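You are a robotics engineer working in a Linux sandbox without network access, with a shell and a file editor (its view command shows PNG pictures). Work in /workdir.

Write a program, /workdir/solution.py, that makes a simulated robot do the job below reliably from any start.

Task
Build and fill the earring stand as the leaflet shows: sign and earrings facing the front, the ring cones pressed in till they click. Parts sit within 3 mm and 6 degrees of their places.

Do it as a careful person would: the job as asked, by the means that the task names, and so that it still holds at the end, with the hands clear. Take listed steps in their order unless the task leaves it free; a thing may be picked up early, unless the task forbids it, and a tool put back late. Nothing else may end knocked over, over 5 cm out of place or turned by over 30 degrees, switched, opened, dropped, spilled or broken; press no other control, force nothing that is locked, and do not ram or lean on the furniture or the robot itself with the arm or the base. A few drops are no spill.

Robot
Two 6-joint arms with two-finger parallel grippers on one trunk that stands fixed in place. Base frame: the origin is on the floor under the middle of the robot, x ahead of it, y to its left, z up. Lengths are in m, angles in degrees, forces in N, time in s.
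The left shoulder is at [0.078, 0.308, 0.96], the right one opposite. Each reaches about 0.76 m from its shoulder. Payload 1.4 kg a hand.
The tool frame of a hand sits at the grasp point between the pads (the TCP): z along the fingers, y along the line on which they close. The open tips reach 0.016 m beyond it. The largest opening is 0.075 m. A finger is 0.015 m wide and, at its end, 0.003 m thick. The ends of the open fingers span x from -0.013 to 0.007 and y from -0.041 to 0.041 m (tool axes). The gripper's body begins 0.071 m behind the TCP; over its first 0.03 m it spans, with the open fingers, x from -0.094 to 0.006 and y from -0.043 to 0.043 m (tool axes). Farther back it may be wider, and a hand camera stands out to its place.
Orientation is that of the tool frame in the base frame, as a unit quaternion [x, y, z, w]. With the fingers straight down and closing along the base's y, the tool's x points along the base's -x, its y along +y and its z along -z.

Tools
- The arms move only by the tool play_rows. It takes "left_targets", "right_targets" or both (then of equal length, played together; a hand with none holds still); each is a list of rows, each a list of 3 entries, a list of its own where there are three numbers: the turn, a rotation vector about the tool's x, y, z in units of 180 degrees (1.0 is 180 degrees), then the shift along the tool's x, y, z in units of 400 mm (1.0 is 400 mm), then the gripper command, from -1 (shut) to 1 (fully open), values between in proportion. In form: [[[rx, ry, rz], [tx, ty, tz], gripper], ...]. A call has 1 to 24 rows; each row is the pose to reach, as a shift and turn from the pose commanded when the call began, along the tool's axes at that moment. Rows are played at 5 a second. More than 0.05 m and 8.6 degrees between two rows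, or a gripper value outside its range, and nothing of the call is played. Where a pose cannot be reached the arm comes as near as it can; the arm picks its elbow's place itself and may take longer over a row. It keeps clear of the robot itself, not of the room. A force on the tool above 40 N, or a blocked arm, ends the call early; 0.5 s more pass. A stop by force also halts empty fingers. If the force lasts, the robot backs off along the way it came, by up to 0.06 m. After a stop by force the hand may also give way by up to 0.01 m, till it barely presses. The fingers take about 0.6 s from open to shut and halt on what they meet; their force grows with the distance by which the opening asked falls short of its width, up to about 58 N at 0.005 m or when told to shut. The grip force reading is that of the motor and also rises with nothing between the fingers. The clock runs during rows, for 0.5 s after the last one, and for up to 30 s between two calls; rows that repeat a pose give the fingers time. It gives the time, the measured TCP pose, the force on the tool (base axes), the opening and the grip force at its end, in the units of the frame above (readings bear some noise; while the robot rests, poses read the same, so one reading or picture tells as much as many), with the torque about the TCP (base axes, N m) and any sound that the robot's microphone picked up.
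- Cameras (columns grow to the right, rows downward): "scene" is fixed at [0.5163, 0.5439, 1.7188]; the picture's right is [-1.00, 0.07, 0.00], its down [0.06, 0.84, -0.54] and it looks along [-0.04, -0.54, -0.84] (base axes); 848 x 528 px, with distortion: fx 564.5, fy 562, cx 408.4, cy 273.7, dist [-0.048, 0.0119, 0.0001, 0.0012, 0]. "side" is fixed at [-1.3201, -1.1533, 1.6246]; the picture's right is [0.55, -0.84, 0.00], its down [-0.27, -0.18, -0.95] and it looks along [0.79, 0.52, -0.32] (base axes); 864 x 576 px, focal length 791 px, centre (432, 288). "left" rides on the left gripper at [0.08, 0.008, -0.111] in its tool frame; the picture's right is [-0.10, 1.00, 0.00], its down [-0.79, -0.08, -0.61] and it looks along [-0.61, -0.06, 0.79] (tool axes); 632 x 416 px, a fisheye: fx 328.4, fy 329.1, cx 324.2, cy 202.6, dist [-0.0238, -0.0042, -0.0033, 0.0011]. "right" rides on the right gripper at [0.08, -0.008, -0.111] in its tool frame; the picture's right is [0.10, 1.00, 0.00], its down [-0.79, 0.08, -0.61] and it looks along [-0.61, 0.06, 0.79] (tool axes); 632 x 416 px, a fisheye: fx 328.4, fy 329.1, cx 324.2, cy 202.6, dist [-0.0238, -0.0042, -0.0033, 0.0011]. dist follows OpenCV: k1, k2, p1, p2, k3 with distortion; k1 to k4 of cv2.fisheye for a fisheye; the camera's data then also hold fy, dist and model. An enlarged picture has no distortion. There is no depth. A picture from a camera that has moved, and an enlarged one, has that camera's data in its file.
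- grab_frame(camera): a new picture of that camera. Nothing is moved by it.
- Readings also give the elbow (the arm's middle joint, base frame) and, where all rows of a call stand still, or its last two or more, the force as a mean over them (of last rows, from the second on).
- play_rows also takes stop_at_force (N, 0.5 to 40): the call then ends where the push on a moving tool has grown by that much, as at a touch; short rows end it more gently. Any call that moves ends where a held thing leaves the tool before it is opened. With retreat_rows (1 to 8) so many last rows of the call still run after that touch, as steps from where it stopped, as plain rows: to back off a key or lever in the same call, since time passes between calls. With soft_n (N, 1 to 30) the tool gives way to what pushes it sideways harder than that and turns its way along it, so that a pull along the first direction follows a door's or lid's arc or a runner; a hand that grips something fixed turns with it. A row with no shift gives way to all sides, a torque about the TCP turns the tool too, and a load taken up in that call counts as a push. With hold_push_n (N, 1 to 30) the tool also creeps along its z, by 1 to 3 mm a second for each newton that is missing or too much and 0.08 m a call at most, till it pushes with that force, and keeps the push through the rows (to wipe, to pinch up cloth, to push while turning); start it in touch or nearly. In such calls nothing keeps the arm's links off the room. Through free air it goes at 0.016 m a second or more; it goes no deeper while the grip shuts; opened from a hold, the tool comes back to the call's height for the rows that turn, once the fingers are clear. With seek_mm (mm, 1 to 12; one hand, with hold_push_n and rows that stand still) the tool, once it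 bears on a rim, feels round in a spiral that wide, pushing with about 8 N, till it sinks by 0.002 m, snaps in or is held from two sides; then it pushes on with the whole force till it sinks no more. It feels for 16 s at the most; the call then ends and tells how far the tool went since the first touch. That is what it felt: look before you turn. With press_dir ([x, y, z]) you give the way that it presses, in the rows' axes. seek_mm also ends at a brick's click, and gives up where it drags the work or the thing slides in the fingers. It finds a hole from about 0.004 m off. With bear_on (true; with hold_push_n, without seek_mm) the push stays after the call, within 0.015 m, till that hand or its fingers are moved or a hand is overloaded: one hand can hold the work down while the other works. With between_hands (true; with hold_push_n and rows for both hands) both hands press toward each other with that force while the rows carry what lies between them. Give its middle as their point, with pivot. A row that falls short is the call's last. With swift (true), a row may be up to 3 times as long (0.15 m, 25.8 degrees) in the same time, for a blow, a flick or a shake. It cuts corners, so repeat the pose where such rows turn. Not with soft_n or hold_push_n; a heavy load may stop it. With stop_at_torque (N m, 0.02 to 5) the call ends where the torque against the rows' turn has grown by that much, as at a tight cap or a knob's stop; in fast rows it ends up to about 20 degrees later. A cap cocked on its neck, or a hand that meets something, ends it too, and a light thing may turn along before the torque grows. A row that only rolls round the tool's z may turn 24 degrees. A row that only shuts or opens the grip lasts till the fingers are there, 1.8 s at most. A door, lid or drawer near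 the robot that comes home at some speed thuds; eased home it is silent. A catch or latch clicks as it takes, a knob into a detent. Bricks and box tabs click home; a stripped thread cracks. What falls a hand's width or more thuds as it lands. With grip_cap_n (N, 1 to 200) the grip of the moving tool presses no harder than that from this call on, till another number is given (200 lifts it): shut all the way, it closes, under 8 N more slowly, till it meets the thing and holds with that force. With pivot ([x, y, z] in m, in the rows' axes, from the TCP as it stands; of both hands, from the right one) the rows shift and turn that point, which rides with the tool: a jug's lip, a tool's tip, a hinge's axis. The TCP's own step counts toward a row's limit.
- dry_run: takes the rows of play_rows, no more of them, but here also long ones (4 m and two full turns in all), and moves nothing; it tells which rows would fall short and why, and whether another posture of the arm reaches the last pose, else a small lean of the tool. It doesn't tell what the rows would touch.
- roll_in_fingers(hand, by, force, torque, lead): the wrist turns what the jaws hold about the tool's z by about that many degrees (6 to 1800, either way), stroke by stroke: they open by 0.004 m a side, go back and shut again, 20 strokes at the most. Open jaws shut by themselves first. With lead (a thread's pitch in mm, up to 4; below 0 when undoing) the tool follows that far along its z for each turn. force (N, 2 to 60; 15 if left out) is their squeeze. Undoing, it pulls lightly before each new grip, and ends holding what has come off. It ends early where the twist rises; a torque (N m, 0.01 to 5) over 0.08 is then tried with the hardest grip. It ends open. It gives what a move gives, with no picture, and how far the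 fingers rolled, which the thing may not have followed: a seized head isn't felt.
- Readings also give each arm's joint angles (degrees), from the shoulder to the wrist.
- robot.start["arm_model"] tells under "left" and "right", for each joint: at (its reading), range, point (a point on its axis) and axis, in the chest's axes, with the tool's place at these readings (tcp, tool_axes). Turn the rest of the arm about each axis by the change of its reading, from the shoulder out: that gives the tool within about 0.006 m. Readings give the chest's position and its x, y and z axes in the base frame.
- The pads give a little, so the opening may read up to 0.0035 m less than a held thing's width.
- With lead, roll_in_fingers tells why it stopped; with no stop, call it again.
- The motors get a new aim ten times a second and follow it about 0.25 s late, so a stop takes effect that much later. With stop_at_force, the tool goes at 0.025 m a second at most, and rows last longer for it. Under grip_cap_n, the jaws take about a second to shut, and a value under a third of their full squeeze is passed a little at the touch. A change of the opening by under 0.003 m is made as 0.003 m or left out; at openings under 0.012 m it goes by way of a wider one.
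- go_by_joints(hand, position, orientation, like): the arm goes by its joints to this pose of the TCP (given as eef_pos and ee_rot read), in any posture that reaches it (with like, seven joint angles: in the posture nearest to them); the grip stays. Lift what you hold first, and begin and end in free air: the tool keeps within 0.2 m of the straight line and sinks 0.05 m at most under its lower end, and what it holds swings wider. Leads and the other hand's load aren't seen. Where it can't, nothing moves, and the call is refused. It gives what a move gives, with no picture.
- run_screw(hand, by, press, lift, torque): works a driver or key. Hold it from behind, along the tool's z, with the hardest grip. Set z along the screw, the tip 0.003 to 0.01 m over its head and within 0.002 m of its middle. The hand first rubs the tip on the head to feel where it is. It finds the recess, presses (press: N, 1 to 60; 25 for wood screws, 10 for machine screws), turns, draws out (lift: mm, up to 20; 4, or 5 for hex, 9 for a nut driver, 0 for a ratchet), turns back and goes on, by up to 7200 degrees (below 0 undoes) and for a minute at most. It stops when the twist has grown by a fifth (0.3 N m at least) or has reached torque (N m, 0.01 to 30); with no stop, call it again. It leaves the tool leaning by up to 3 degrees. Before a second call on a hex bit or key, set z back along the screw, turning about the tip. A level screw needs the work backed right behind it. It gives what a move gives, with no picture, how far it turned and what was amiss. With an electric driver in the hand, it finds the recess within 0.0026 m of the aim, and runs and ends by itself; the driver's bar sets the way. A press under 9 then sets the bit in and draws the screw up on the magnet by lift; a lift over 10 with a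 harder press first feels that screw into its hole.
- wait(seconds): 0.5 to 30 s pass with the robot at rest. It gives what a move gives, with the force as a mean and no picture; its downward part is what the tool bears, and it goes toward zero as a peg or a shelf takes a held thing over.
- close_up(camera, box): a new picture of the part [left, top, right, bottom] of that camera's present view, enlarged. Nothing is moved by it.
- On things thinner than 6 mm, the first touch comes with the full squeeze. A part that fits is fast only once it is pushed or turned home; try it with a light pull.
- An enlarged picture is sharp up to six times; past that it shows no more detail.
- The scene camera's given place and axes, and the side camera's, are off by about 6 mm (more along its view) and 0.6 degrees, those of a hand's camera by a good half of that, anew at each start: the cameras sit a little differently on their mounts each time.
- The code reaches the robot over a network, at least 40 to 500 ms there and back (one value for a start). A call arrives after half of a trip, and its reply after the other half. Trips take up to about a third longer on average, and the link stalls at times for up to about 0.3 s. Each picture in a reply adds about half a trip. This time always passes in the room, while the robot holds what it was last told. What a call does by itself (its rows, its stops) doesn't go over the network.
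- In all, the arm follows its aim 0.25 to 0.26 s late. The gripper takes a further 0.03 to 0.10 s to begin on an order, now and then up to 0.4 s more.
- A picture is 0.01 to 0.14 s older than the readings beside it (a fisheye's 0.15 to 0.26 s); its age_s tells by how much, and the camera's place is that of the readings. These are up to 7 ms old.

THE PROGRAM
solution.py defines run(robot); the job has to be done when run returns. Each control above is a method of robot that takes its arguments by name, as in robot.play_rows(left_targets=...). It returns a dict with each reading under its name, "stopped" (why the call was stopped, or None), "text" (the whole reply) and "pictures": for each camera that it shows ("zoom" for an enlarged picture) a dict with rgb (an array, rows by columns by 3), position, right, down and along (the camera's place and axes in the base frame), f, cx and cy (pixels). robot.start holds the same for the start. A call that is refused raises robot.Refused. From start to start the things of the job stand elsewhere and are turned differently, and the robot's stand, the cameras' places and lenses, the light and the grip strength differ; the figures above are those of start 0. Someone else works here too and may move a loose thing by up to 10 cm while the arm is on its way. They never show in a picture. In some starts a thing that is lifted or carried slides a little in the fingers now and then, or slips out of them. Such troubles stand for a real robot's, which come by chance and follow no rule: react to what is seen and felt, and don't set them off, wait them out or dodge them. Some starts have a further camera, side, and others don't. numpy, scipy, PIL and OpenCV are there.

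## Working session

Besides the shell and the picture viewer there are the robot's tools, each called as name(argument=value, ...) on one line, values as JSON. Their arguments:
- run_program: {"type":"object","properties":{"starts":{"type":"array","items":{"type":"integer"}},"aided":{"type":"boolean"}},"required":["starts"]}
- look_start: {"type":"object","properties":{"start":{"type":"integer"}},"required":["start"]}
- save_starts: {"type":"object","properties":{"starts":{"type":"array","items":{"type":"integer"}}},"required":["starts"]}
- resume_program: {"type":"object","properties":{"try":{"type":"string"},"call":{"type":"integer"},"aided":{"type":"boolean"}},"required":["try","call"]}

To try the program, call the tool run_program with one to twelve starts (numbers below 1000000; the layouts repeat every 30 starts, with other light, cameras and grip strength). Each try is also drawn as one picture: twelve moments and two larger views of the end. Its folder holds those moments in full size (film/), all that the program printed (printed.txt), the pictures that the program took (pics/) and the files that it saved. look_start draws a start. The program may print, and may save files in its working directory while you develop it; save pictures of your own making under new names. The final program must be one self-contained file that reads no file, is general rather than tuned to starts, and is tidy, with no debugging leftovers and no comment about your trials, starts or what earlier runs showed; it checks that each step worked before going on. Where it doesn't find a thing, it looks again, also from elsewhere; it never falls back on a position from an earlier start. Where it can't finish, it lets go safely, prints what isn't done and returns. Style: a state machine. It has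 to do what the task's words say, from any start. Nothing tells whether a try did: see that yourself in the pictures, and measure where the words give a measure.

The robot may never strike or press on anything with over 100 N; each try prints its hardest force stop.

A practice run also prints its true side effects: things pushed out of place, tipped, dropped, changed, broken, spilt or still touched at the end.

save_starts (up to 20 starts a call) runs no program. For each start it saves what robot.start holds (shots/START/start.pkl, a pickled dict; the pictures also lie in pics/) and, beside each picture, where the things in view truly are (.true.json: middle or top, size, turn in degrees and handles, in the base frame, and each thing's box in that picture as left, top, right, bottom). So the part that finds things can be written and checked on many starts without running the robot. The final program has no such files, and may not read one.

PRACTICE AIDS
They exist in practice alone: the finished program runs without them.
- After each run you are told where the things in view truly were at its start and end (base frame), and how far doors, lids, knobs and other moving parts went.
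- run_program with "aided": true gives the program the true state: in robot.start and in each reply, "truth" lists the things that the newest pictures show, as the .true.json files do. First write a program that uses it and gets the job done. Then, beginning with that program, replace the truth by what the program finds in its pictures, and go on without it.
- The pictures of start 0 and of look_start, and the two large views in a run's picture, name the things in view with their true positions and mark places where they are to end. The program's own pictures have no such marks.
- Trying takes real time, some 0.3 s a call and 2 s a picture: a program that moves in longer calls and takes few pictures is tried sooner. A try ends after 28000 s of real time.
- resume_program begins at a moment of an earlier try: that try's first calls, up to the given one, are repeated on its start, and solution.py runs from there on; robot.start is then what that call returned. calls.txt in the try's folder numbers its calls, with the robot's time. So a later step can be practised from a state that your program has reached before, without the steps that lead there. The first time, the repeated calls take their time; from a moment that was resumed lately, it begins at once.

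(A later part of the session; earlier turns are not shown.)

```bash
cd /workdir && sed -n 1,270p src/e_bench.py
```

```text
# ---------------------------------------------------------------- the parts and the bench


Grip = namedtuple("Grip", "cost frame width up")
Sweep = namedtuple("Sweep", "way offset beyond tilt drop")


@dataclass(eq=False)
class Kind:
    """A sort of part: how it is gripped, and how it is worked into its seat (mm, N, degrees)."""

    name: str
    shape: Shape
    grips: list
    room: float                 # beside each open finger
    hover: float                # the height from which the fingers come down on it
    tint: tuple = None          # its colour against the tray's grey felt
    rests: tuple = ()           # turns in which it can lie on level ground
    yaws: tuple = (0,)          # turns that leave it looking the same
    squeeze: float = 200
    depth: float = 0            # how far it sinks into its seat
    toe: tuple = (0, 0, 0)      # the point that feels for the seat
    ends: tuple = ((0, 0, 0),)  # points that must be down when it is home
    slack: float = 2.0          # by how much they may be up when it is let go
    ledge: float = 8.0          # how far beside its seat the toe is safe from falling off
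    down: float = 2.5
    sideways: float = 3.0
    sweeps: tuple = ()
    snap: float = 0             # the hardest push for a part that has to click
    pivot: float = 0.3          # how far it tends to turn in the fingers when it is pressed in

    @property
    def tactics(self):
        """The sweeps, and their mirror image for another try."""
        return [self.sweeps, tuple(sweep._replace(way=sweep.way * (1, -1, 1)) for sweep in self.sweeps)]

    def staged(self, shift, sweeps):
        """A pose in the seat's frame: the toe is shifted, and the part has the tilts of some sweeps."""
        toe = np.array(self.toe) * MM
        turn = sum((np.cross(EZ, sweep.way) * sweep.tilt * DEG for sweep in sweeps), np.zeros(3))
        return pose(toe + shift * MM, rot(turn)) @ pose(-toe)

    def heights(self, frame):
        """How high the ends are when the part has a pose in its seat's frame."""
        return apply(frame, np.array(self.ends) * MM)[:, 2] / MM - np.array(self.ends)[:, 2]

    def offset(self, sweeps):
        """Where the toe touches down beside the seat."""
        return self.depth * EZ - sum(sweep.way * sweep.offset for sweep in sweeps)


def grips(width, options, rest=np.eye(3)):
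    """Grips from above on a part that is turned as it rests; each option is a cost, a place, a yaw and a lean."""
    return [Grip(cost, pose(rotation=rest.T) @ at(*place, hand_turn(yaw, lean)), width, rest[2])
            for cost, place, yaw, lean in options]


BASE_KIND = Kind("base", BASE, grips(23.7, [(abs(lean - 25) / 10, (-10, side * 113.15, 8), 0, lean)
                                            for side in (-1, 1) for lean in (25, 35, 45)]), room=1.7, hover=16,
                 rests=(turned(0),))
CHEEK_KIND = Kind("cheek", CHEEK, grips(6, [(abs(lean - 42) / 6 + abs(x - 64) / 10, (x, 0, 36), 0, lean)
                                            for x in (56, 64, 72) for lean in (42, 50, 58)]),
                  room=9, hover=40, depth=TAB_DEPTH, toe=(104, 0, -TAB_DEPTH), ends=((24, 0, 0), (104, 0, 0)), slack=6.5,
                  sweeps=(Sweep(EY, 3, 0, 6, 6), Sweep(EX, 3.5, 0, 4, 6)))
RAIL_KIND = Kind("rail", RAIL, grips(16, [(abs(lean - 20) / 10 + abs(y) / 15 + (z - 21) * 1.2, (0, y, z), yaw, lean)
                                          for yaw in (-90, 90) for y in (0, -20, 20, -40, 40) for z in (21, 25, 28.5)
                                          for lean in (5, 20, 30, 40)]),
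                 room=6, hover=32, tint=(0.23, -0.19, -0.08), rests=(turned(0), turned(90, EY), turned(180, EY)),
                 yaws=(0, 180), depth=STEP_NOTCH + RAIL_NOTCH, ends=((0, -98, 0), (0, 98, 0)), slack=2.8,
                 down=3.5, sweeps=(Sweep(-EX, 3, 0, 4, 6), Sweep(EY, 4, 9, 0, 5)))
SIDE_GRIPS = grips(22, [(abs(lean - 10) / 10 + abs(y - 70) / 15, (11, side * y, 12), yaw, lean) for side in (-1, 1)
                        for y in (55, 70, 82) for yaw in (-90, 90) for lean in (10, 25)], turned(90, EY))
SIGN_KIND = Kind("sign", SIGN, grips(5, [(abs(lean - 40) / 10 + 3 * (lean > 60) + abs(y - 45) / 15, (0, y, 36), -90, lean)
                                         for y in (30, 45, 60, 75) for lean in (30, 40, 50, 56, 64)]),
                 room=8, hover=36, depth=FORK_DEPTH + SIGN_NOTCH, ends=((0, -98, 0), (0, 98, 0)), slack=5,
                 down=3, sideways=2.3, sweeps=(Sweep(-EX, 3, 0, 7, 18), Sweep(EY, 4, 28, 0, 9)))
CARD_KIND = Kind("card", CARD, grips(44, [(abs(lean - 42) / 10 + (z - 41) / 4, (-4, 0, z), 0, lean)
                                         for z in (41, 47) for lean in (42, 50, 58)]),
                 room=4.5, hover=40, squeeze=15, depth=CARD_DEPTH, slack=5.5, ledge=4.3, down=1.5, sideways=1.5,
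                 sweeps=(Sweep(EX, 3.5, 0, 8, 6),), pivot=2)
CONE_KIND = Kind("ring cone", CONE, grips(26, [(abs(lean - 35) / 10 + abs(yaw) / 60, turned(yaw) @ (1 - lean / 5, 0, 20), yaw, lean)
                                               for yaw in range(-75, 76, 15) for lean in (25, 32, 39, 46)]),
                 room=5, hover=40, yaws=(0, 30, -30, 60, -60), depth=PEG, toe=(0, 0, -PEG), slack=4, down=3, sideways=2.5,
                 sweeps=(Sweep(EX, 5, 0, 9, 4),), snap=22)

RESTING = spread((1.0, 1.0, 0.3), (0.4, 0.4, 0.5))
ASKEW = spread((1.5, 1.5, 1.5), (0.7, 2.0, 0.7))
OFFERED = spread((4, 4, 4), (1.2, 1.2, 1.2))
SEATED = spread((0.3, 0.3, 0.3), (0.8, 0.5, 0.2))
IN_HAND = spread((1.0, 0.3, 1.0), (0.5, 0.7, 0.5))
SLID = spread((5, 0.3, 5), (0.4, 4, 0.4))


class Part(Body):
    def __init__(self, kind, local, parent):
        super().__init__(kind.shape, local, parent)
        self.kind, self.name, self.colour = kind, kind.name, None
        self.berths = [(parent, local)]  # where it has been or was to go

    def rest_on(self, parent, frame):
        self.parent, self.local = parent, inv(parent.frame) @ frame


class Bench:
    """What is known of the things on the table, and the looks and moves that depend on it."""

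    def __init__(self, kit, arms):
        self.arms = arms
        tray = self.tray = Body(TRAY, kit)
        self.furniture = [Body(TABLE, np.eye(4), tray), Body(TRUNK, np.eye(4))]
        self.base = Part(BASE_KIND, at(z=BASE_HEIGHT), tray)
        self.cheeks = [Part(CHEEK_KIND, at(-59, y, HOLDER_HEIGHT), tray) for y in (190, 245)]
        self.cones = [Part(CONE_KIND, at(x, 300, HOLDER_HEIGHT), tray) for x in (-22, 48)]
        self.sign = Part(SIGN_KIND, at(-2, 355, 3.5, turned(90)), tray)
        self.cards = [Part(CARD_KIND, at(x, y, 3), tray) for x in STRIPS_X for y in STRIPS_Y]
        self.rails = [Part(RAIL_KIND, np.eye(4), tray) for _ in range(3)]
        self.kit = [self.base, self.sign] + self.cheeks + self.cones + self.cards + self.rails
        self.lost = list(self.rails)
        for rail in self.rails:
            rail.berths.clear()

    @classmethod
    def seen_in(cls, view, arms):
        """The bench as a picture of the whole table shows it; None if it does not show the kit."""
        sight = Sight([view], Body(None, view.frame), no_screen)
        finder = Finder(sight, at(z=TABLE_HEIGHT + TRAY_HEIGHT), ((250, 750), (-600, 600)))
        for _, kit in finder.best(top_edges(TRAY, np.eye(4)), np.arange(-8, 8.1, 0.5), 2):
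            bench, sight.camera.local = cls(kit, arms), view.frame
            doubts = {sight.camera: spread((6, 6, 10), (0.6, 0.6, 0.6)), bench.tray: spread((15, 15, 3), (0, 0, 1.5))}
            share, count = Fit([sight], bench.bodies, doubts, starts=400).agreement()
            if share > 0.45 and count > 150:
                return bench
        return None

    @property
    def parts(self):
        return [part for part in self.kit if part not in self.lost]

    @property
    def bodies(self):
        return [self.tray] + self.parts

    def lose(self, part):
        """Strikes a part, and all that it carries, off the list of known things."""
        missing = [other for other in self.parts if part in other.lineage()]
        for other in missing:
            if self.tray in other.lineage():
                other.berths.append((other.parent, other.local))
        part.rest_on(self.tray, part.frame)
        self.lost += sorted(missing, key=lambda other: len(other.lineage()))

    def other_hands(self, arm):
        """The other hand as an obstacle while it holds something; an empty one makes way."""
        return [other.body for other in self.arms if other is not arm and other.load]

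    def clearance(self, points, without=None, limit=25.0, arm=None):
        """How near (mm) the points come to anything on the table, or to anything in an arm's way."""
        bodies = self.bodies + self.furniture + (self.other_hands(arm) if arm else [])
        return min(body.shape.distance(apply(inv(body.frame), points), limit * MM)
                   for body in bodies if body is not without) / MM

    @staticmethod
    def hand_points(opening, load=None, grip=None):
        points = [PALM_POINTS, finger_points(round(opening))]
        return np.concatenate(points + ([] if load is None else [apply(inv(grip), load.shape.points)]))

    def room_for(self, arm, part, tool, opening, force=0.0, up=EZ):
        """By how many mm or degrees the open hand is clear of things and of its joints' ends, at a pose and over it."""
        angles, margin = arm.posture(tool)
        room = min(margin, arm.posture(shifted(tool, max(part.kind.hover, part.kind.depth + 20) * MM * up))[1]) - 3
        points = self.hand_points(opening)
        if room > 0:
            pressing = arm.chain.forward(angles + arm.yielding(angles, tool[:3, 3], -force * EZ))
            room = min(room, TRUNK.distance(apply(pressing, points), 25 * MM) / MM - 3)
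        for height in (0, 15, 30, 45):
            if room > 0:
                free = self.clearance(apply(shifted(tool, height * MM * up), points), part, arm=arm)
                room = min(room, free + 2 * (height == 0))
        return room

    def can_set(self, arm, place, force):
        """Whether a hand can press its load, as it holds it, into a place and let it go there."""
        part, grip = arm.load, arm.grip_pose()
        return (abs(grip[2, 1]) < 0.3 and grip[2, 2] < -0.3
                and self.room_for(arm, part, place @ grip, arm.width + 1 + 2 * part.kind.room, force) > 0)

    def room_to_enter(self, part, place, grip, width, sweeps):
        """By how many mm the hand is clear of things when it sets a part down tilted beside a seat."""
        tool = place @ part.kind.staged(part.kind.offset(sweeps), sweeps) @ grip
        return self.clearance(apply(tool, self.hand_points(width)), part) + 2

    def choose_grip(self, arms, part, places, choices=None):
        """The arm, grip and place (out of some, each with a cost) that serve best for moving a part; None if none."""
        def stretch(arm, frame):
            return max(0.0, (1 if arm.side == "right" else -1) * frame[1, 3] - 0.05) * 20

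        options = [(grip.cost + cost + abs(yaw) % 180 / 90 + stretch(arm, part.frame) + stretch(arm, place),
                    arm, yaw, grip, place) for yaw in part.kind.yaws for grip in choices or part.kind.grips
                   if part.frame[2, :3] @ turned(yaw) @ grip.up > 0.6 for cost, place in places for arm in arms]
        best, rooms = (math.inf, None), {}

        def room(arm, frame, grip, force, up):
            key = arm, frame.round(6).tobytes(), id(grip)
            if key not in rooms:
                rooms[key] = self.room_for(arm, part, frame @ grip.frame, grip.width + 2 * part.kind.room, force, up)
            return rooms[key]

        for cost, arm, yaw, grip, place in sorted(options, key=lambda option: option[0]):
            if cost >= best[0]:
                break
            start = part.frame @ at(rotation=turned(yaw))
            least = room(arm, start, grip, 0, start[:3, :3] @ grip.up)
            if least > 1:
                least = min(least, room(arm, place, grip, part.kind.snap, EZ))
            if least > 1:
                entry = max(self.room_to_enter(part, place, grip.frame, grip.width, way) for way in part.kind.tactics)
                least = min(least, entry, part.shape.distance(apply(grip.frame, PALM_POINTS), 25 * MM) / MM)
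            if least > 1:
                best = min(best, (cost + max(0, 20 / least - 3), (arm, yaw, grip, place)), key=lambda pair: pair[0])
        if best[1] is None:
            return None
        arm, yaw, grip, place = best[1]
        part.local = part.local @ at(rotation=turned(yaw))
        return arm, grip, place

    def meeting_places(self, part):
        """Poses in the air, each with a cost, in which one hand can hold a part out to the other."""
        middle = pose(-np.mean(part.shape.bounds, 0))
        return [(abs(tilt) / 45 + abs(y) / 100 + abs(x - 380) / 50, at(x, y, 950, turned(yaw) @ turned(tilt, EY)) @ middle)
                for x in (340, 380, 420) for y in (-70, 0, 70) for yaw in range(0, 360, 45) for tilt in (-40, -20, 0, 20, 40)]

    def choose_meeting(self, giver, taker, places):
        """The giver's pose in which the taker can grip the load for one of some places; None if there is none."""
        part, grip, camera = giver.load, giver.grip_pose(), giver.camera.local
        tools = [(cost, place @ grip) for cost, place in self.meeting_places(part)]
        tools = [(cost + 60 / margin, tool) for cost, tool in tools for margin in [giver.posture(tool)[1]] if margin > 8]
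        try:
            for _, tool in sorted(tools, key=lambda pair: pair[0])[:25]:
                giver.camera.local = tool @ giver.mount
                points = apply(tool, self.hand_points(giver.width, part, grip))
                if self.clearance(points, part) > 24 and self.choose_grip([taker], part, places):
                    return tool
        finally:
            giver.camera.local = camera
        return None

    def ground(self, points):
        """The height, in the tray's frame, of the level surface under all of the points; None if there is none."""
        x, y, _ = (apply(inv(self.tray.frame), points) / MM).T
        if x.min() > -204 and x.max() < 119 and np.abs(y).max() < 397:
            return 0.0
        if x.min() > -225 and x.max() < 150 and np.abs(y).min() > 410 and np.abs(y).max() < 510:
            return -TRAY_HEIGHT
        return None

    def free_places(self, part, keep_off):
        """Places where a part can stand clear of all else and of a body, the handiest ones first."""
        places = []
        for x, y, yaw in np.ndindex(10, 41, 4):
            place = self.tray.frame @ at(-190 + 15 * x, -500 + 25 * y, 0, turned(45 * yaw))
            points = apply(place, part.shape.points[::5])
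            ground = self.ground(points)
            if ground is None or keep_off.shape.distance(apply(inv(keep_off.frame), points), 20 * MM) < 20 * MM:
                continue
            room = self.clearance(points * [1, 1, 0] + apply(self.tray.frame, 29 * MM * EZ) * EZ, part, 30)
            if room > 17:
                reach = math.hypot(place[0, 3] - 0.36, (abs(place[1, 3]) - 0.25) / 2)
                places.append((min(yaw, 4 - yaw) + 60 / room + 15 * reach, raised(place, ground)))
```

```bash
cd /workdir && sed -n 271,520p src/e_bench.py
```

```text
        return sorted(places, key=lambda pair: pair[0])[:60]

    def free_stock(self, part):
        """The empty slots or holes in the stock that take a part just as its seat does."""
        kin = [other for other in self.cheeks + self.cones + self.cards if other.kind is part.kind]
        places = [self.tray.frame @ other.berths[0][1] for other in kin]
        return [place for place in places if all(other is part or gap(place, other.frame)[0] > 15 * MM for other in kin)]

    def spots_for(self, arm):
        """Poses in which a hand's load, turned as it is, just touches the tray with room around it; the best first."""
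        part, grip = arm.load, arm.grip_pose()
        rest = laid_down(part.shape, part.frame[:3, :3])
        points, places = self.hand_points(arm.width + 15, part, grip), []
        for x, y, yaw in product(range(-180, 60, 20), range(-380, 381, 20), (0, 45, -45, 90, -90)):
            place = self.tray.frame @ at(x, y, 0, turned(yaw)) @ rest
            if self.ground(apply(place, part.shape.points[::5])) == 0 and arm.posture(place @ grip)[1] > 5:
                room = self.clearance(apply(raised(place @ grip, 12), points), part, 14)
                if room > 10:
                    places.append((abs(yaw) / 45 + gap(place, part.frame)[0] / 0.1 - room, place))
        return [place for _, place in sorted(places, key=lambda pair: pair[0])]

    def route(self, arm, start, goal, top, back):
        """Joint readings along a way that rises to a height, draws back, crosses over and comes down."""
        ends = []
        for tool in (start, goal):
            rise = max(0.0, top - tool[2, 3]) / MM
            frames = [raised(tool, height) for height in np.linspace(0, rise, int(rise / 30) + 2)]
            ends.append(frames + [shifted(frames[-1], -back * MM * EX)])
        low, high = arm.chain.limits + np.array([[2.0], [-2.0]]) * DEG
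        corners = np.clip([arm.angles] + [arm.posture(tool)[0] for tool in ends[0][1:] + ends[1][::-1]], low, high)
        frames = [arm.chain.forward(angles) for angles in corners]
        lengths = np.cumsum([0] + [(gap(a, b) / (MM, DEG / 5)).max() + 1e-6 for a, b in zip(frames, frames[1:])])
        marks = lengths[-1] * (1 - np.cos(np.linspace(0, math.pi, int(lengths[-1] / 22) + 4))) / 2
        return np.column_stack([np.interp(marks, lengths, joint) for joint in corners.T])

    def travel(self, arm, goal, opening=None):
        """Takes the hand and its load to a pose by the lowest way that is clear."""
        start = arm.tool
        points = self.hand_points(max(arm.opening, opening or 0), arm.load, arm.load and arm.grip_pose())
        at_ends = [self.clearance(apply(tool, points), arm.load, arm=arm) for tool in (start, goal)]
        lowest, best = min(start[2, 3], goal[2, 3]), (-math.inf, None)
        for lift, back in ((0, 0), (40, 0), (80, 0), (120, 0), (160, 0), (60, 90), (200, 0), (130, 90), (250, 0), (220, 90)):
            path, spare = self.route(arm, start, goal, lowest + lift * MM, back), 0.0
            for angles in np.concatenate([path, (path[1:] + path[:-1]) / 2]):
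                tool = arm.chain.forward(angles + arm.offset(angles))
                wanted = min(22, *(room - 2 + gap(tool, end)[0] / MM / 8 for room, end in zip(at_ends, (start, goal))))
                spare = min(spare, self.clearance(apply(tool, points), arm.load, arm=arm) - wanted)
                if spare < best[0]:
                    break
            best = max(best, (spare, path), key=lambda pair: pair[0])
            if spare >= 0:
                break
        arm.play(best[1][1:] + arm.slack, opening)

    def fit_sight(self, arm, sight, doubts):
        """The best fit of a sight, with the doubts widened as far as need be, and its weakest agreement."""
        camera_doubt, best = arm.camera_doubt(), None
        for scale in (1, 3, 8):
            widened = {arm.camera: camera_doubt * min(scale, 1.5), **{body: scale * doubts[body] for body in doubts}}
            fit = Fit([sight], self.bodies, widened, self.other_hands(arm), starts=1500 * min(scale, 4))
            weakest = min((share for share, count in map(fit.agreement, [None, *doubts]) if count > 12), default=0.0)
            if best is None or weakest > best[0] + 0.06:
                best = weakest, fit, fit.state
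            fit.undo()
            if best[0] > (0.72 if scale == 1 and doubts else 0.5):
                break
        return best

    def look(self, arm, focus, doubts=None):
        """Fits the hand camera's place, and the given bodies' within their doubts, to new pictures."""
        for enough in (0.6, 0.0):
            sight = Sight(arm.pictures(focus), arm.camera, hand_screen(inv(arm.mount), arm.width), arm.grey)
            weakest, fit, state = self.fit_sight(arm, sight, doubts or {})
            if weakest >= enough:
                break
        self.fit = fit
        if fit.agreement()[0] < 0.3:
            raise Trouble("the hand camera's picture does not match the bench")
        fit.place(state)
        arm.learn()
        return fit

    def colour_credit(self, sights, part, frame):
        """From 0 to 1: how well the pictures have a part's colour where it would be in a pose."""
        if part.kind.tint is None:
            return 1.0
        core = apply(frame, (part.shape.points[::3] + np.mean(part.shape.bounds, 0)) / 2)
        colours = np.concatenate([colours_at(sight, core, self.resting(part)) - sight.grey for sight in sights])
        return min(1.0, likeness(colours, part.kind.tint).mean() / 0.6) ** 3 if len(colours) else 1.0

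    def confirm(self, fit, part):
        """Gives a part up for lost if the pictures do not show it where they should; the base is left to a review."""
        share, count = fit.agreement(part)
        if share < 0.3 and count > 30:
            if part is not self.base:
                self.lose(part)
            raise Trouble(f"the {part.name} is not where it was")

    def resting(self, without=None):
        """The bodies that are not in a hand."""
        return [body for body in self.bodies if self.tray in body.lineage() and without not in body.lineage()]

    def refit(self, sights, part, doubt):
        """Fits one part, with all that it carries, to pictures whose cameras are known."""
        carried_along = [body for body in self.bodies if part in body.lineage()]
        return Fit(sights, carried_along, {part: doubt}, self.resting(part), starts=400)

    def try_pose(self, sights, part, frame, doubt, starts=1500):
        """Fits a stand-in for a part, with all that it carries, around a pose. Gives the fit and the pose found."""
        probe = Body(part.shape, frame)
        riders = [Body(other.shape, inv(part.frame) @ other.frame, probe) for other in self.kit if part in other.lineage()[1:]]
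        return Fit(sights, [probe] + riders, {probe: doubt}, self.resting(part), starts=starts), probe.frame

    def apart(self, kind, frame):
        """From 0 to 1: how well a pose keeps off the parts of a kind, whose edges it might borrow in a picture."""
        middles = apply(frame, np.mean(kind.shape.boxes, 1))
        distances = [part.shape.distance(apply(inv(part.frame), middles), 25 * MM) for part in self.parts if part.kind is kind]
        return max(0.0, min(distances, default=25 * MM)) / (25 * MM)

    def guesses(self, sight, part, region, count):
        """Where in a region of the tray's frame a picture has the outline of such a part: level frames and poses on them."""
        finder = Finder(sight, self.tray.frame, region, self.resting(part), part.kind.tint)
        for rest in (laid_down(part.shape, rotation) for rotation in part.kind.rests):
            edges, half_turn = top_edges(part.shape, rest), 180 in part.kind.yaws
            for score, place in finder.best(edges, range(0, 180 if half_turn else 360, 2), count):
                if score > 0.12 * length_of(edges):
                    yield place, rest
                    if half_turn and abs(rest[2, 2]) < 0.5:
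                        yield place @ at(rotation=turned(180)), rest

    def search(self, sights, part, regions, count):
        """Poses in which the pictures show such a part, each with its evidence, the best one first."""
        found = []
        for sight, region in zip(sights, regions):
            for (level, rest), askew in product(self.guesses(sight, part, region, count), (0, 1)):
                ray = apply(inv(level), sight.camera.frame[:3, 3])
                doubt = spread((2 + askew, 2, 1), (1 + 3 * askew, 1 + 8 * askew, 1))
                doubt = np.column_stack([doubt, np.r_[ray / ray[2] * 8 * MM, 0, 0, 0]])
                fit, frame = self.try_pose(sights, part, level @ rest, carried(doubt, rest), 400 + 800 * askew)
                if fit.convincing and -3 < self.clearance(apply(frame, part.shape.points), part) < 6:
                    found.append((fit.evidence * (1 - 0.1 * askew) * self.colour_credit(sights, part, frame), frame))
        return sorted(found, key=lambda pair: -pair[0])

    def search_nearby(self, sight, part):
        """Makes sure that a loose part is where it is thought to be, and not a little aside or on another side."""
        middle = apply(part.local, np.mean(part.shape.bounds, 0)) / MM
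        found = self.search([sight], part, [[(value - 120, value + 120) for value in middle[:2]]], 1)
        own = self.refit([sight], part, RESTING).evidence * self.colour_credit([sight], part, part.frame)
        evidence, frame = found[0] if found else (0.0, part.frame)
        self.note("nearby %.0f" % own, evidence, part, None)
        if max(own, evidence) < 8:
            self.lose(part)
            raise Trouble(f"the {part.name} is not where it was")
        middles = [apply(place, np.mean(part.shape.bounds, 0)) for place in (frame, part.frame)]
        if evidence > 1.1 * own + 4 and (math.dist(*middles) > 4 * MM or frame[:3, 2] @ part.frame[:3, 2] < 0.9):
            part.rest_on(self.tray, frame)
            raise Moved(f"the {part.name} lies otherwise than it did")

    def search_hand(self, sight, arm):
        """Finds the load again after it has slid or turned between the fingers."""
        part, grip, before = arm.load, arm.grip_pose(), arm.load.local
        down, trials = -arm.tool[2, :3] * (1, 0, 1), []
        for angle, fall in product(range(-54, 55, 9), (0, 12, 24)):
            part.local = before @ grip @ at(*fall * down, turned(angle, EY)) @ inv(grip)
            fit = Fit([sight], [part], {part: carried(SLID, inv(arm.grip_pose()))}, starts=400)
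            if part.shape.distance(apply(arm.grip_pose(), finger_points(0)), 4 * MM) < 4 * MM:
                trials.append((fit.evidence, part.local))
        part.local = before
        evidence, local = max(trials, key=lambda pair: pair[0], default=(0, before))
        own = Fit([sight], [part], {part: carried(IN_HAND / 4, inv(grip))}, starts=100)
        self.note("hand", evidence, Body(part.shape, inv(before) @ local), own)
        if evidence > own.evidence + 0.1 * own.agreement()[1] + 3:
            part.local = local

    def review(self, sights, enough):
        """Checks every part against pictures from above, and looks for those that are not in their places."""
        for part in self.resting()[1:]:
            if part not in self.lost:
                before, fit = part.local, self.refit(sights, part, 2 * RESTING)
                share, count = fit.agreement()
                self.note("review", share, part, fit)
                if count < 30 or share < 0.4 or gap(before, part.local)[0] < 2.5 * MM:
                    fit.undo()
                if count >= 30 and share < 0.4:
                    self.lose(part)
        middles = [apply(inv(self.tray.frame), sight.camera.frame[:3, 3])[1] / MM for sight in sights]
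        regions = [((-250, 200), (max(y - 260, -600), min(y + 260, 600))) for y in middles]
        lying = {}
        for part in list(self.lost):
            if part.kind not in lying:
                count = 1 + sum(other.kind is part.kind for other in self.lost)
                lying[part.kind] = self.search(sights, part, regions, count) if part.kind.rests else []
            found = [(evidence, self.tray, frame) for evidence, frame in lying[part.kind]] + self.in_berths(sights, part)
            found = [(evidence * self.apart(part.kind, frame), parent, frame) for evidence, parent, frame in found]
            evidence, parent, frame = max(found, key=lambda option: option[0], default=(0, None, None))
            self.note("found?", evidence, part, None)
            if evidence > enough:
                part.rest_on(parent, frame)
                self.lost.remove(part)
                self.note("found", evidence, part, None)

    def in_berths(self, sights, part):
        """The evidence, support and pose for each earlier place of a part in which the pictures show it, maybe askew."""
        found = []
        for (parent, local), scale in product(part.berths[:1] + part.berths[1:][-3:], (1, 6)):
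            if parent not in self.lost:
                doubt = scale * spread((0.7, 0.7, 0.5), (1.5, 1.5, 0.5))
                fit, frame = self.try_pose(sights, part, parent.frame @ local, doubt)
                self.note("berth " + part.name, scale, Body(part.shape, frame), fit)
                if fit.convincing:
                    credit = self.colour_credit(sights, part, frame) * (1.3 if scale == 1 else 1.0)
                    found.append((fit.evidence * credit, parent, frame))
        return found

    def check_side(self, sight, part):
        """Makes sure that a rail that was taken up from its side is held out with its slots on top."""
        before, middle = part.local, pose(np.mean(part.shape.bounds, 0))
        evidence = []
        for local in (before @ middle @ at(rotation=turned(180, EY)) @ inv(middle), before):
            part.local = local
            evidence.append((Fit([sight], [part], {part: RESTING}, starts=400).evidence, local))
        part.local = max(evidence, key=lambda pair: pair[0])[1]
        self.note("side", evidence[0][0] - evidence[1][0], part, None)
        if part.local is not before:
            raise Moved(f"the {part.name} is held the other way up")

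    def grey_in(self, sight):
        """The colour that the tray's felt has in a picture."""
        felt = np.array([(x, y, 0) for x in range(-195, -95, 10) for y in range(-390, 391, 10)]) * MM
        return np.median(colours_at(sight, apply(self.tray.frame, felt), self.bodies), 0)

    def read_colours(self, sight):
        """Tells the colour of each card whose face a picture shows."""
        face = np.array([(-1.2, y, z) for y in range(-18, 19, 3) for z in range(16, 55, 3)]) * MM
        for card in self.cards:
            if card.colour is None and card not in self.lost:
                colours = colours_at(sight, apply(card.frame, face), self.bodies) - sight.grey
                if len(colours) > 25 and np.ptp(np.median(colours, 0)) > 0.12:
                    card.colour = ("red", "green", "blue")[np.median(colours, 0).argmax()]
```

```bash
cd /workdir && sed -n 1,290p src/f_job.py
```

```text
# ---------------------------------------------------------------- handling

class Hands:
    """The skills that the job is made of."""

    def __init__(self, arms, bench):
        self.arms, self.bench = arms, bench

    def go_home(self, arm):
        home = at(230, 470 if arm.side == "left" else -470, 1020, hand_turn(0, 10))
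        if gap(arm.tool, home)[0] > 60 * MM:
            self.bench.travel(arm, home)

    def make_way_for(self, arm):
        for other in self.arms:
            if other is not arm:
                self.go_home(other)

    def overlook(self, arm, ahead, aside, height, lean):
        """Looks at the tray from a place above it (mm from its middle), and returns what the camera saw."""
        self.make_way_for(arm)
        x, y, z = self.bench.tray.frame[:3, 3] / MM + (ahead, aside * (1 if arm.side == "left" else -1), height)
        tools = [at(np.clip(x, 255 + max(2 * lean, 0), 450), y, z + higher, hand_turn(0, lean + more))
                 for higher in (0, 40, 80) for more in range(0, 25, 3)]
        points = self.bench.hand_points(75, arm.load, arm.load and arm.grip_pose())
        for tool in tools:
            if arm.posture(tool)[1] > 2 and self.bench.clearance(apply(tool, points), arm.load) > 15:
                break
        self.bench.travel(arm, tool, None if arm.load else 75)
        if not len(arm.sights):
            arm.find_mount(arm.pictures() + [View(arm.robot.start["pictures"][arm.side])])
        sight = self.bench.look(arm, None).sights[0]
        arm.grey = self.bench.grey_in(sight)
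        sight = sight._replace(camera=Body(None, arm.camera.frame), grey=arm.grey)
        self.bench.read_colours(sight)
        return sight

    def approach(self, arm, target, look, point, tolerance, opening=None):
        """Brings the hand to a pose that is measured anew with each look, till a point is near enough to its place."""
        if not self.bench.other_hands(arm):
            self.make_way_for(arm)
        height = next((h for h in (45, 30, 20) if arm.posture(raised(target(), h))[1] > 2.5), 12)
        self.bench.travel(arm, raised(target(), height), opening)
        look()
        for _ in range(6):
            aimed = target()
            arm.land(aimed)
            look()
            arm.correct(aimed, 0.9)
            error = difference(arm.tool @ inv(target()) @ pose(point()), pose(point()))
            self.note("hover", error)
            if np.abs(error[:2]).max() < tolerance * MM and np.abs(error[3:]).max() < 0.7 * tolerance * DEG:
                return
            if error[2] > 10 * MM:
                break
        if np.abs(error[:3]).max() > 6 * MM:
            raise Trouble(f"the {arm.side} hand does not get to its place")

    def seize(self, arm, part, grip):
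        """Looks at a part from just above it, and closes the fingers on it."""
        kind, planned, shares = part.kind, part.frame, []
        handed = self.bench.tray not in part.lineage()

        def point():
            return (part.frame @ grip.frame)[:3, 3]

        def look_at_handed():
            fit = self.bench.look(arm, point(), {part.parent: OFFERED / (1 + len(shares))})
            shares.append(fit.agreement(part)[0])
            if kind is RAIL_KIND and len(shares) == 1:
                self.bench.check_side(fit.sights[0], part)
            if shares[-1] < 0.3:
                raise Trouble(f"the {part.name} is not seen in the other hand")

        def look():
            fit = self.bench.look(arm, point(), {part: RESTING if part.frame[2, 2] > math.cos(3 * DEG) else ASKEW})
            shares.append(fit.agreement(part)[0])
            if part.parent is self.bench.tray and kind.rests and (len(shares) == 1 or shares[-1] < shares[-2] - 0.12):
                self.bench.search_nearby(fit.sights[0], part)
            self.bench.confirm(fit, part)
            if (gap(part.frame, planned) > (8 * MM, 6 * DEG)).any():
                raise Moved(f"the {part.name} has moved")

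        self.approach(arm, lambda: part.frame @ at(*grip.up * kind.hover) @ grip.frame, look_at_handed if handed else look,
                      point, min(2.0, kind.room / 2), grip.width + 2 * kind.room)
        if not handed:
            part.berths.append((part.parent, part.local))
        arm.slide(part.frame @ grip.frame)
        arm.set_grip(0, kind.squeeze)
        self.note("grip %.1f" % arm.width, difference(arm.tool, part.frame @ grip.frame))
        if abs(arm.width - grip.width + 1) > 3.5:
            raise Trouble(f"the fingers did not close on the {part.name}")
        arm.hold(part, grip.frame)

    def look_at_load(self, arm, focus, scale, doubts=None, pivot=0.0):
        """Measures how the load sits in the hand, and where the bodies are that it has to meet."""
        part, before = arm.load, arm.grip_pose()
        if arm.width < arm.held_width / 2:
            raise Trouble(f"the {part.name} has slipped out")
        doubt = np.hstack([scale * IN_HAND, spread(turn=(0, pivot, 0))])
        fit = self.bench.look(arm, focus, {part: carried(doubt, inv(before)), **(doubts or {})})
        if fit.agreement(part)[0] < 0.62:
            self.bench.search_hand(fit.sights[0], arm)
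        if doubts:
            self.bench.confirm(fit, self.bench.base)
        if (gap(arm.grip_pose(), before) > (8 * MM, 8 * DEG)).any():
            raise Moved(f"the {part.name} has slid in the fingers")

    def lift(self, arm):
        """Draws a part up. The arm is led as if it bore some newtons, or it would pull askew and jam the part."""
        part, start, point = arm.load, arm.load.frame, arm.grip_pose()[:3, 3]
        for force in (2.3, 5, 1):
            arm.push(start, point, force * EZ, 2)
            arm.push(raised(start, part.kind.depth + 2), point, force * EZ, 5)
            self.note("lifted", difference(part.frame, start))
            if part.frame[2, 3] - start[2, 3] > 0.7 * part.kind.depth * MM:
                arm.push(raised(start, part.kind.depth + 14), point, force * EZ, 3)
                return self.look_at_load(arm, part.frame[:3, 3], 1.0)
            arm.push(start, point, -1 * EZ, 5)
        self.release(arm, part.berths[-1][0])
        raise Trouble(f"the {part.name} is stuck")

    def release(self, arm, support):
        part, opening = arm.load, arm.width + 1 + 2 * arm.load.kind.room
        arm.relax()
        part.rest_on(support, part.frame)
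        arm.load = None
        arm.set_grip(opening)
        arm.slide(raised(arm.tool, part.kind.hover), 6)

    def pass_over(self, giver, taker, grip):
        """The taker grips the part that the giver holds out, and the giver draws back from it."""
        part = giver.load
        self.seize(taker, part, grip)
        giver.load = None
        giver.set_grip(giver.width + 1 + 2 * part.kind.room)
        giver.slide(giver.tool @ at(z=-45), 6)
        self.go_home(giver)
        self.look_at_load(taker, part.frame[:3, 3], 1.0)

    def set_down(self, arm, place):
        part = arm.load
        self.approach(arm, lambda: raised(place, 8) @ arm.grip_pose(), lambda: self.look_at_load(arm, None, 0.4),
                      lambda: place[:3, 3], 4.0)
        arm.push(raised(place, -3), np.zeros(3), np.zeros(3), 6)
        arm.push(pose(part.frame[:3, 3], place[:3, :3]), np.zeros(3), -2 * EZ, 3)
        self.release(arm, self.bench.tray)
        part.rest_on(self.bench.tray, pose(np.r_[part.frame[:2, 3], place[2, 3]], place[:3, :3]))

    def lay_aside(self, arm):
        """Lowers the load, as it is held, onto a free spot and lets it go there."""
        part, grip = arm.load, arm.grip_pose()
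        places = self.bench.spots_for(arm)
        if not places:
            raise Trouble(f"there is no room to put the {part.name} down")
        self.bench.travel(arm, raised(places[0], 30) @ grip)
        arm.slide(places[0] @ grip)
        self.release(arm, self.bench.tray)

    def draw(self, arm, place):
        """Draws the held base over the tray. It trails the grip at its side, and the soft arm falls short."""
        base, start, slack = arm.load, arm.load.frame, arm.slack
        side = np.sign(arm.grip_pose()[1, 3])
        beyond = place @ at(-4, -4 * side, 0, turned(-1.8 * side))
        count = int(gap(start, place)[0] / (12 * MM)) + 1
        for share in np.minimum(np.arange(1, count + 3) / count, 1):
            aimed = blend(start, beyond, share) @ arm.grip_pose()
            arm.play(np.linspace(arm.command, arm.drive(aimed), 5)[1:])
            arm.correct(aimed, 0.6, 12)
        arm.slack = slack
        self.release(arm, self.bench.tray)
        base.rest_on(self.bench.tray, pose(np.r_[base.frame[:2, 3], place[2, 3]], rot(rotvec(base.frame) * EZ)))
        self.bench.look(arm, None, {base: spread((4, 4, 0), (0, 0, 2))})

    def insert(self, arm, seat, doubts, sweeps):
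        """Sets the held part down tilted beside its seat, slides it till it catches, rights it and presses it home.

        Tells whether it went in."""
        part, kind = arm.load, arm.load.kind
        toe = np.array(kind.toe) * MM

        def stage(shift, tilted):
            return seat() @ kind.staged(shift, tilted)

        def toe_offset():
            return (apply(inv(seat()) @ part.frame, toe) - toe) / MM

        def missed(sweep):
            return toe_offset() @ sweep.way > sweep.beyond + kind.ledge and toe_offset()[2] > kind.depth - 3

        def highest():
            return kind.heights(inv(seat()) @ part.frame).max()

        def push(shift, tilted, sideways, rows):
            arm.push(stage(shift, tilted), toe, seat()[:3, :3] @ (sideways - kind.down * EZ), rows)
            self.trace.append(str(((apply(inv(seat()) @ part.frame, toe) - toe) / MM).round(1)))

        def slide(sweep, later):
            aside = -sum(other.way * other.offset for other in later)
            count = max(3, round((sweep.offset + sweep.beyond) / 3))
            caught = max(min(kind.slack - 2, 3), min(highest(), sweep.drop + 5) - 0.5 * sweep.drop)
            for step in range(1, count + 1):
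                along = step / count * (sweep.offset + sweep.beyond) - sweep.offset
                force = sweep.way * kind.sideways * min(step / 3, 1)
                push(aside + along * sweep.way + toe_offset()[2] * EZ, [sweep, *later], force, 4)
                if missed(sweep):
                    return False
                if sweep.beyond and highest() < caught:
                    break
            lower = max(sum(other.drop for other in later), toe_offset()[2] - sweep.drop)
            push(aside + 0.6 * along * sweep.way + lower * EZ, later, sweep.way * kind.sideways / 2, 7)
            return not missed(sweep)

        def look(pivot=0.0):
            self.look_at_load(arm, apply(seat(), toe), 0.4, doubts, pivot)

        def press():
            push(np.zeros(3), [], np.zeros(3), 5)
            arm.push(seat(), np.mean(kind.ends, 0) * MM, -1.5 * kind.down * EZ, 4)
            arm.push(part.frame, toe, -0.5 * EZ, 3)
            look(kind.pivot)
            self.note(" ".join(self.trace) + "\n      pressed", difference(inv(seat()) @ part.frame, np.eye(4)))
            self.trace.clear()
            return highest()

        start = kind.offset(sweeps)
        self.approach(arm, lambda: stage(start + 5 * EZ, sweeps) @ arm.grip_pose(), look, lambda: apply(seat(), toe), 1.3)
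        arm.push(stage(start - 2 * EZ, sweeps), toe, np.zeros(3), 7)
        self.trace = []
        push(start, sweeps, np.zeros(3), 3)
        if not all(slide(sweep, sweeps[index + 1:]) for index, sweep in enumerate(sweeps)):
            self.note(" ".join(self.trace) + "\n      pressed MISSED", np.r_[toe_offset() * MM, 0, 0, 0])
            return False
        last, left = sweeps[-1], press()
        for sign in (-1, 1, -1):
            if kind.slack < left < kind.depth - max(2, sweeps[0].drop - 3):
                slide(last._replace(way=sign * last.way, offset=0), [])
                left = press()
        return left <= kind.slack and np.abs(toe_offset()[:2]).max() < kind.ledge + 2

    def seat_load(self, arm, seat, doubts):
        """Inserts the held part; if it does not go in, lifts it and tries again."""
        part, kind = arm.load, arm.load.kind
        rooms = [self.bench.room_to_enter(part, seat(), arm.grip_pose(), arm.width, way) for way in kind.tactics]
        tactics = [way for way, room in zip(kind.tactics, rooms) if room >= min(5, max(rooms))]
        for sweeps in (tactics * 5)[:5]:
            if self.insert(arm, seat, doubts, sweeps):
                return
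            self.note("FAILED", np.zeros(6))
            arm.push(raised(seat(), kind.depth + 8), arm.grip_pose()[:3, 3], 3 * EZ, 7)
        raise Trouble(f"the {part.name} does not go in")

    def click_in(self, arm, seat):
        """Presses harder and harder till the held part is heard to snap in."""
        for force in (8, 11, 14, 18, 22, 27):
            if "snap" not in arm.heard:
                arm.push(seat, np.zeros(3), -force * EZ, 4, strict=False)
                self.note("press %d %s" % (force, arm.heard), difference(arm.load.frame, seat))
        arm.push(seat, np.zeros(3), -1 * EZ, 4, strict=False)
        return "snap" in arm.heard


# ---------------------------------------------------------------- the job

CARD_ROWS = {"top": ("red", "green", "blue"), "middle": ("blue", "red", "green"), "bottom": ("green", "blue", "red")}
WORKING_DISTANCE = 0.42
VIEWPOINTS = [[(-210, aside, 230, -9) for aside in (110, 350)], [(-130, aside, 240, 5) for aside in (30, 230, 430)]]


@dataclass(eq=False)
class Seat:
    """A place on the stand, in the frame of the base or of the part in another seat, with the part that is in it."""

    name: str
    kind: Kind
    local: np.ndarray
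    support: object = None
    colour: str = None
    part: Part = None

    def takes(self, part):
        return part.kind is self.kind and part.colour == self.colour


def leaflet():
    """The seats in the order in which the leaflet fills them."""
    sides = (("right", -1), ("left", 1))
    cheeks = [Seat(f"{name} cheek", CHEEK_KIND, at(CHEEK_X, side * CHEEK_Y)) for name, side in sides]
```

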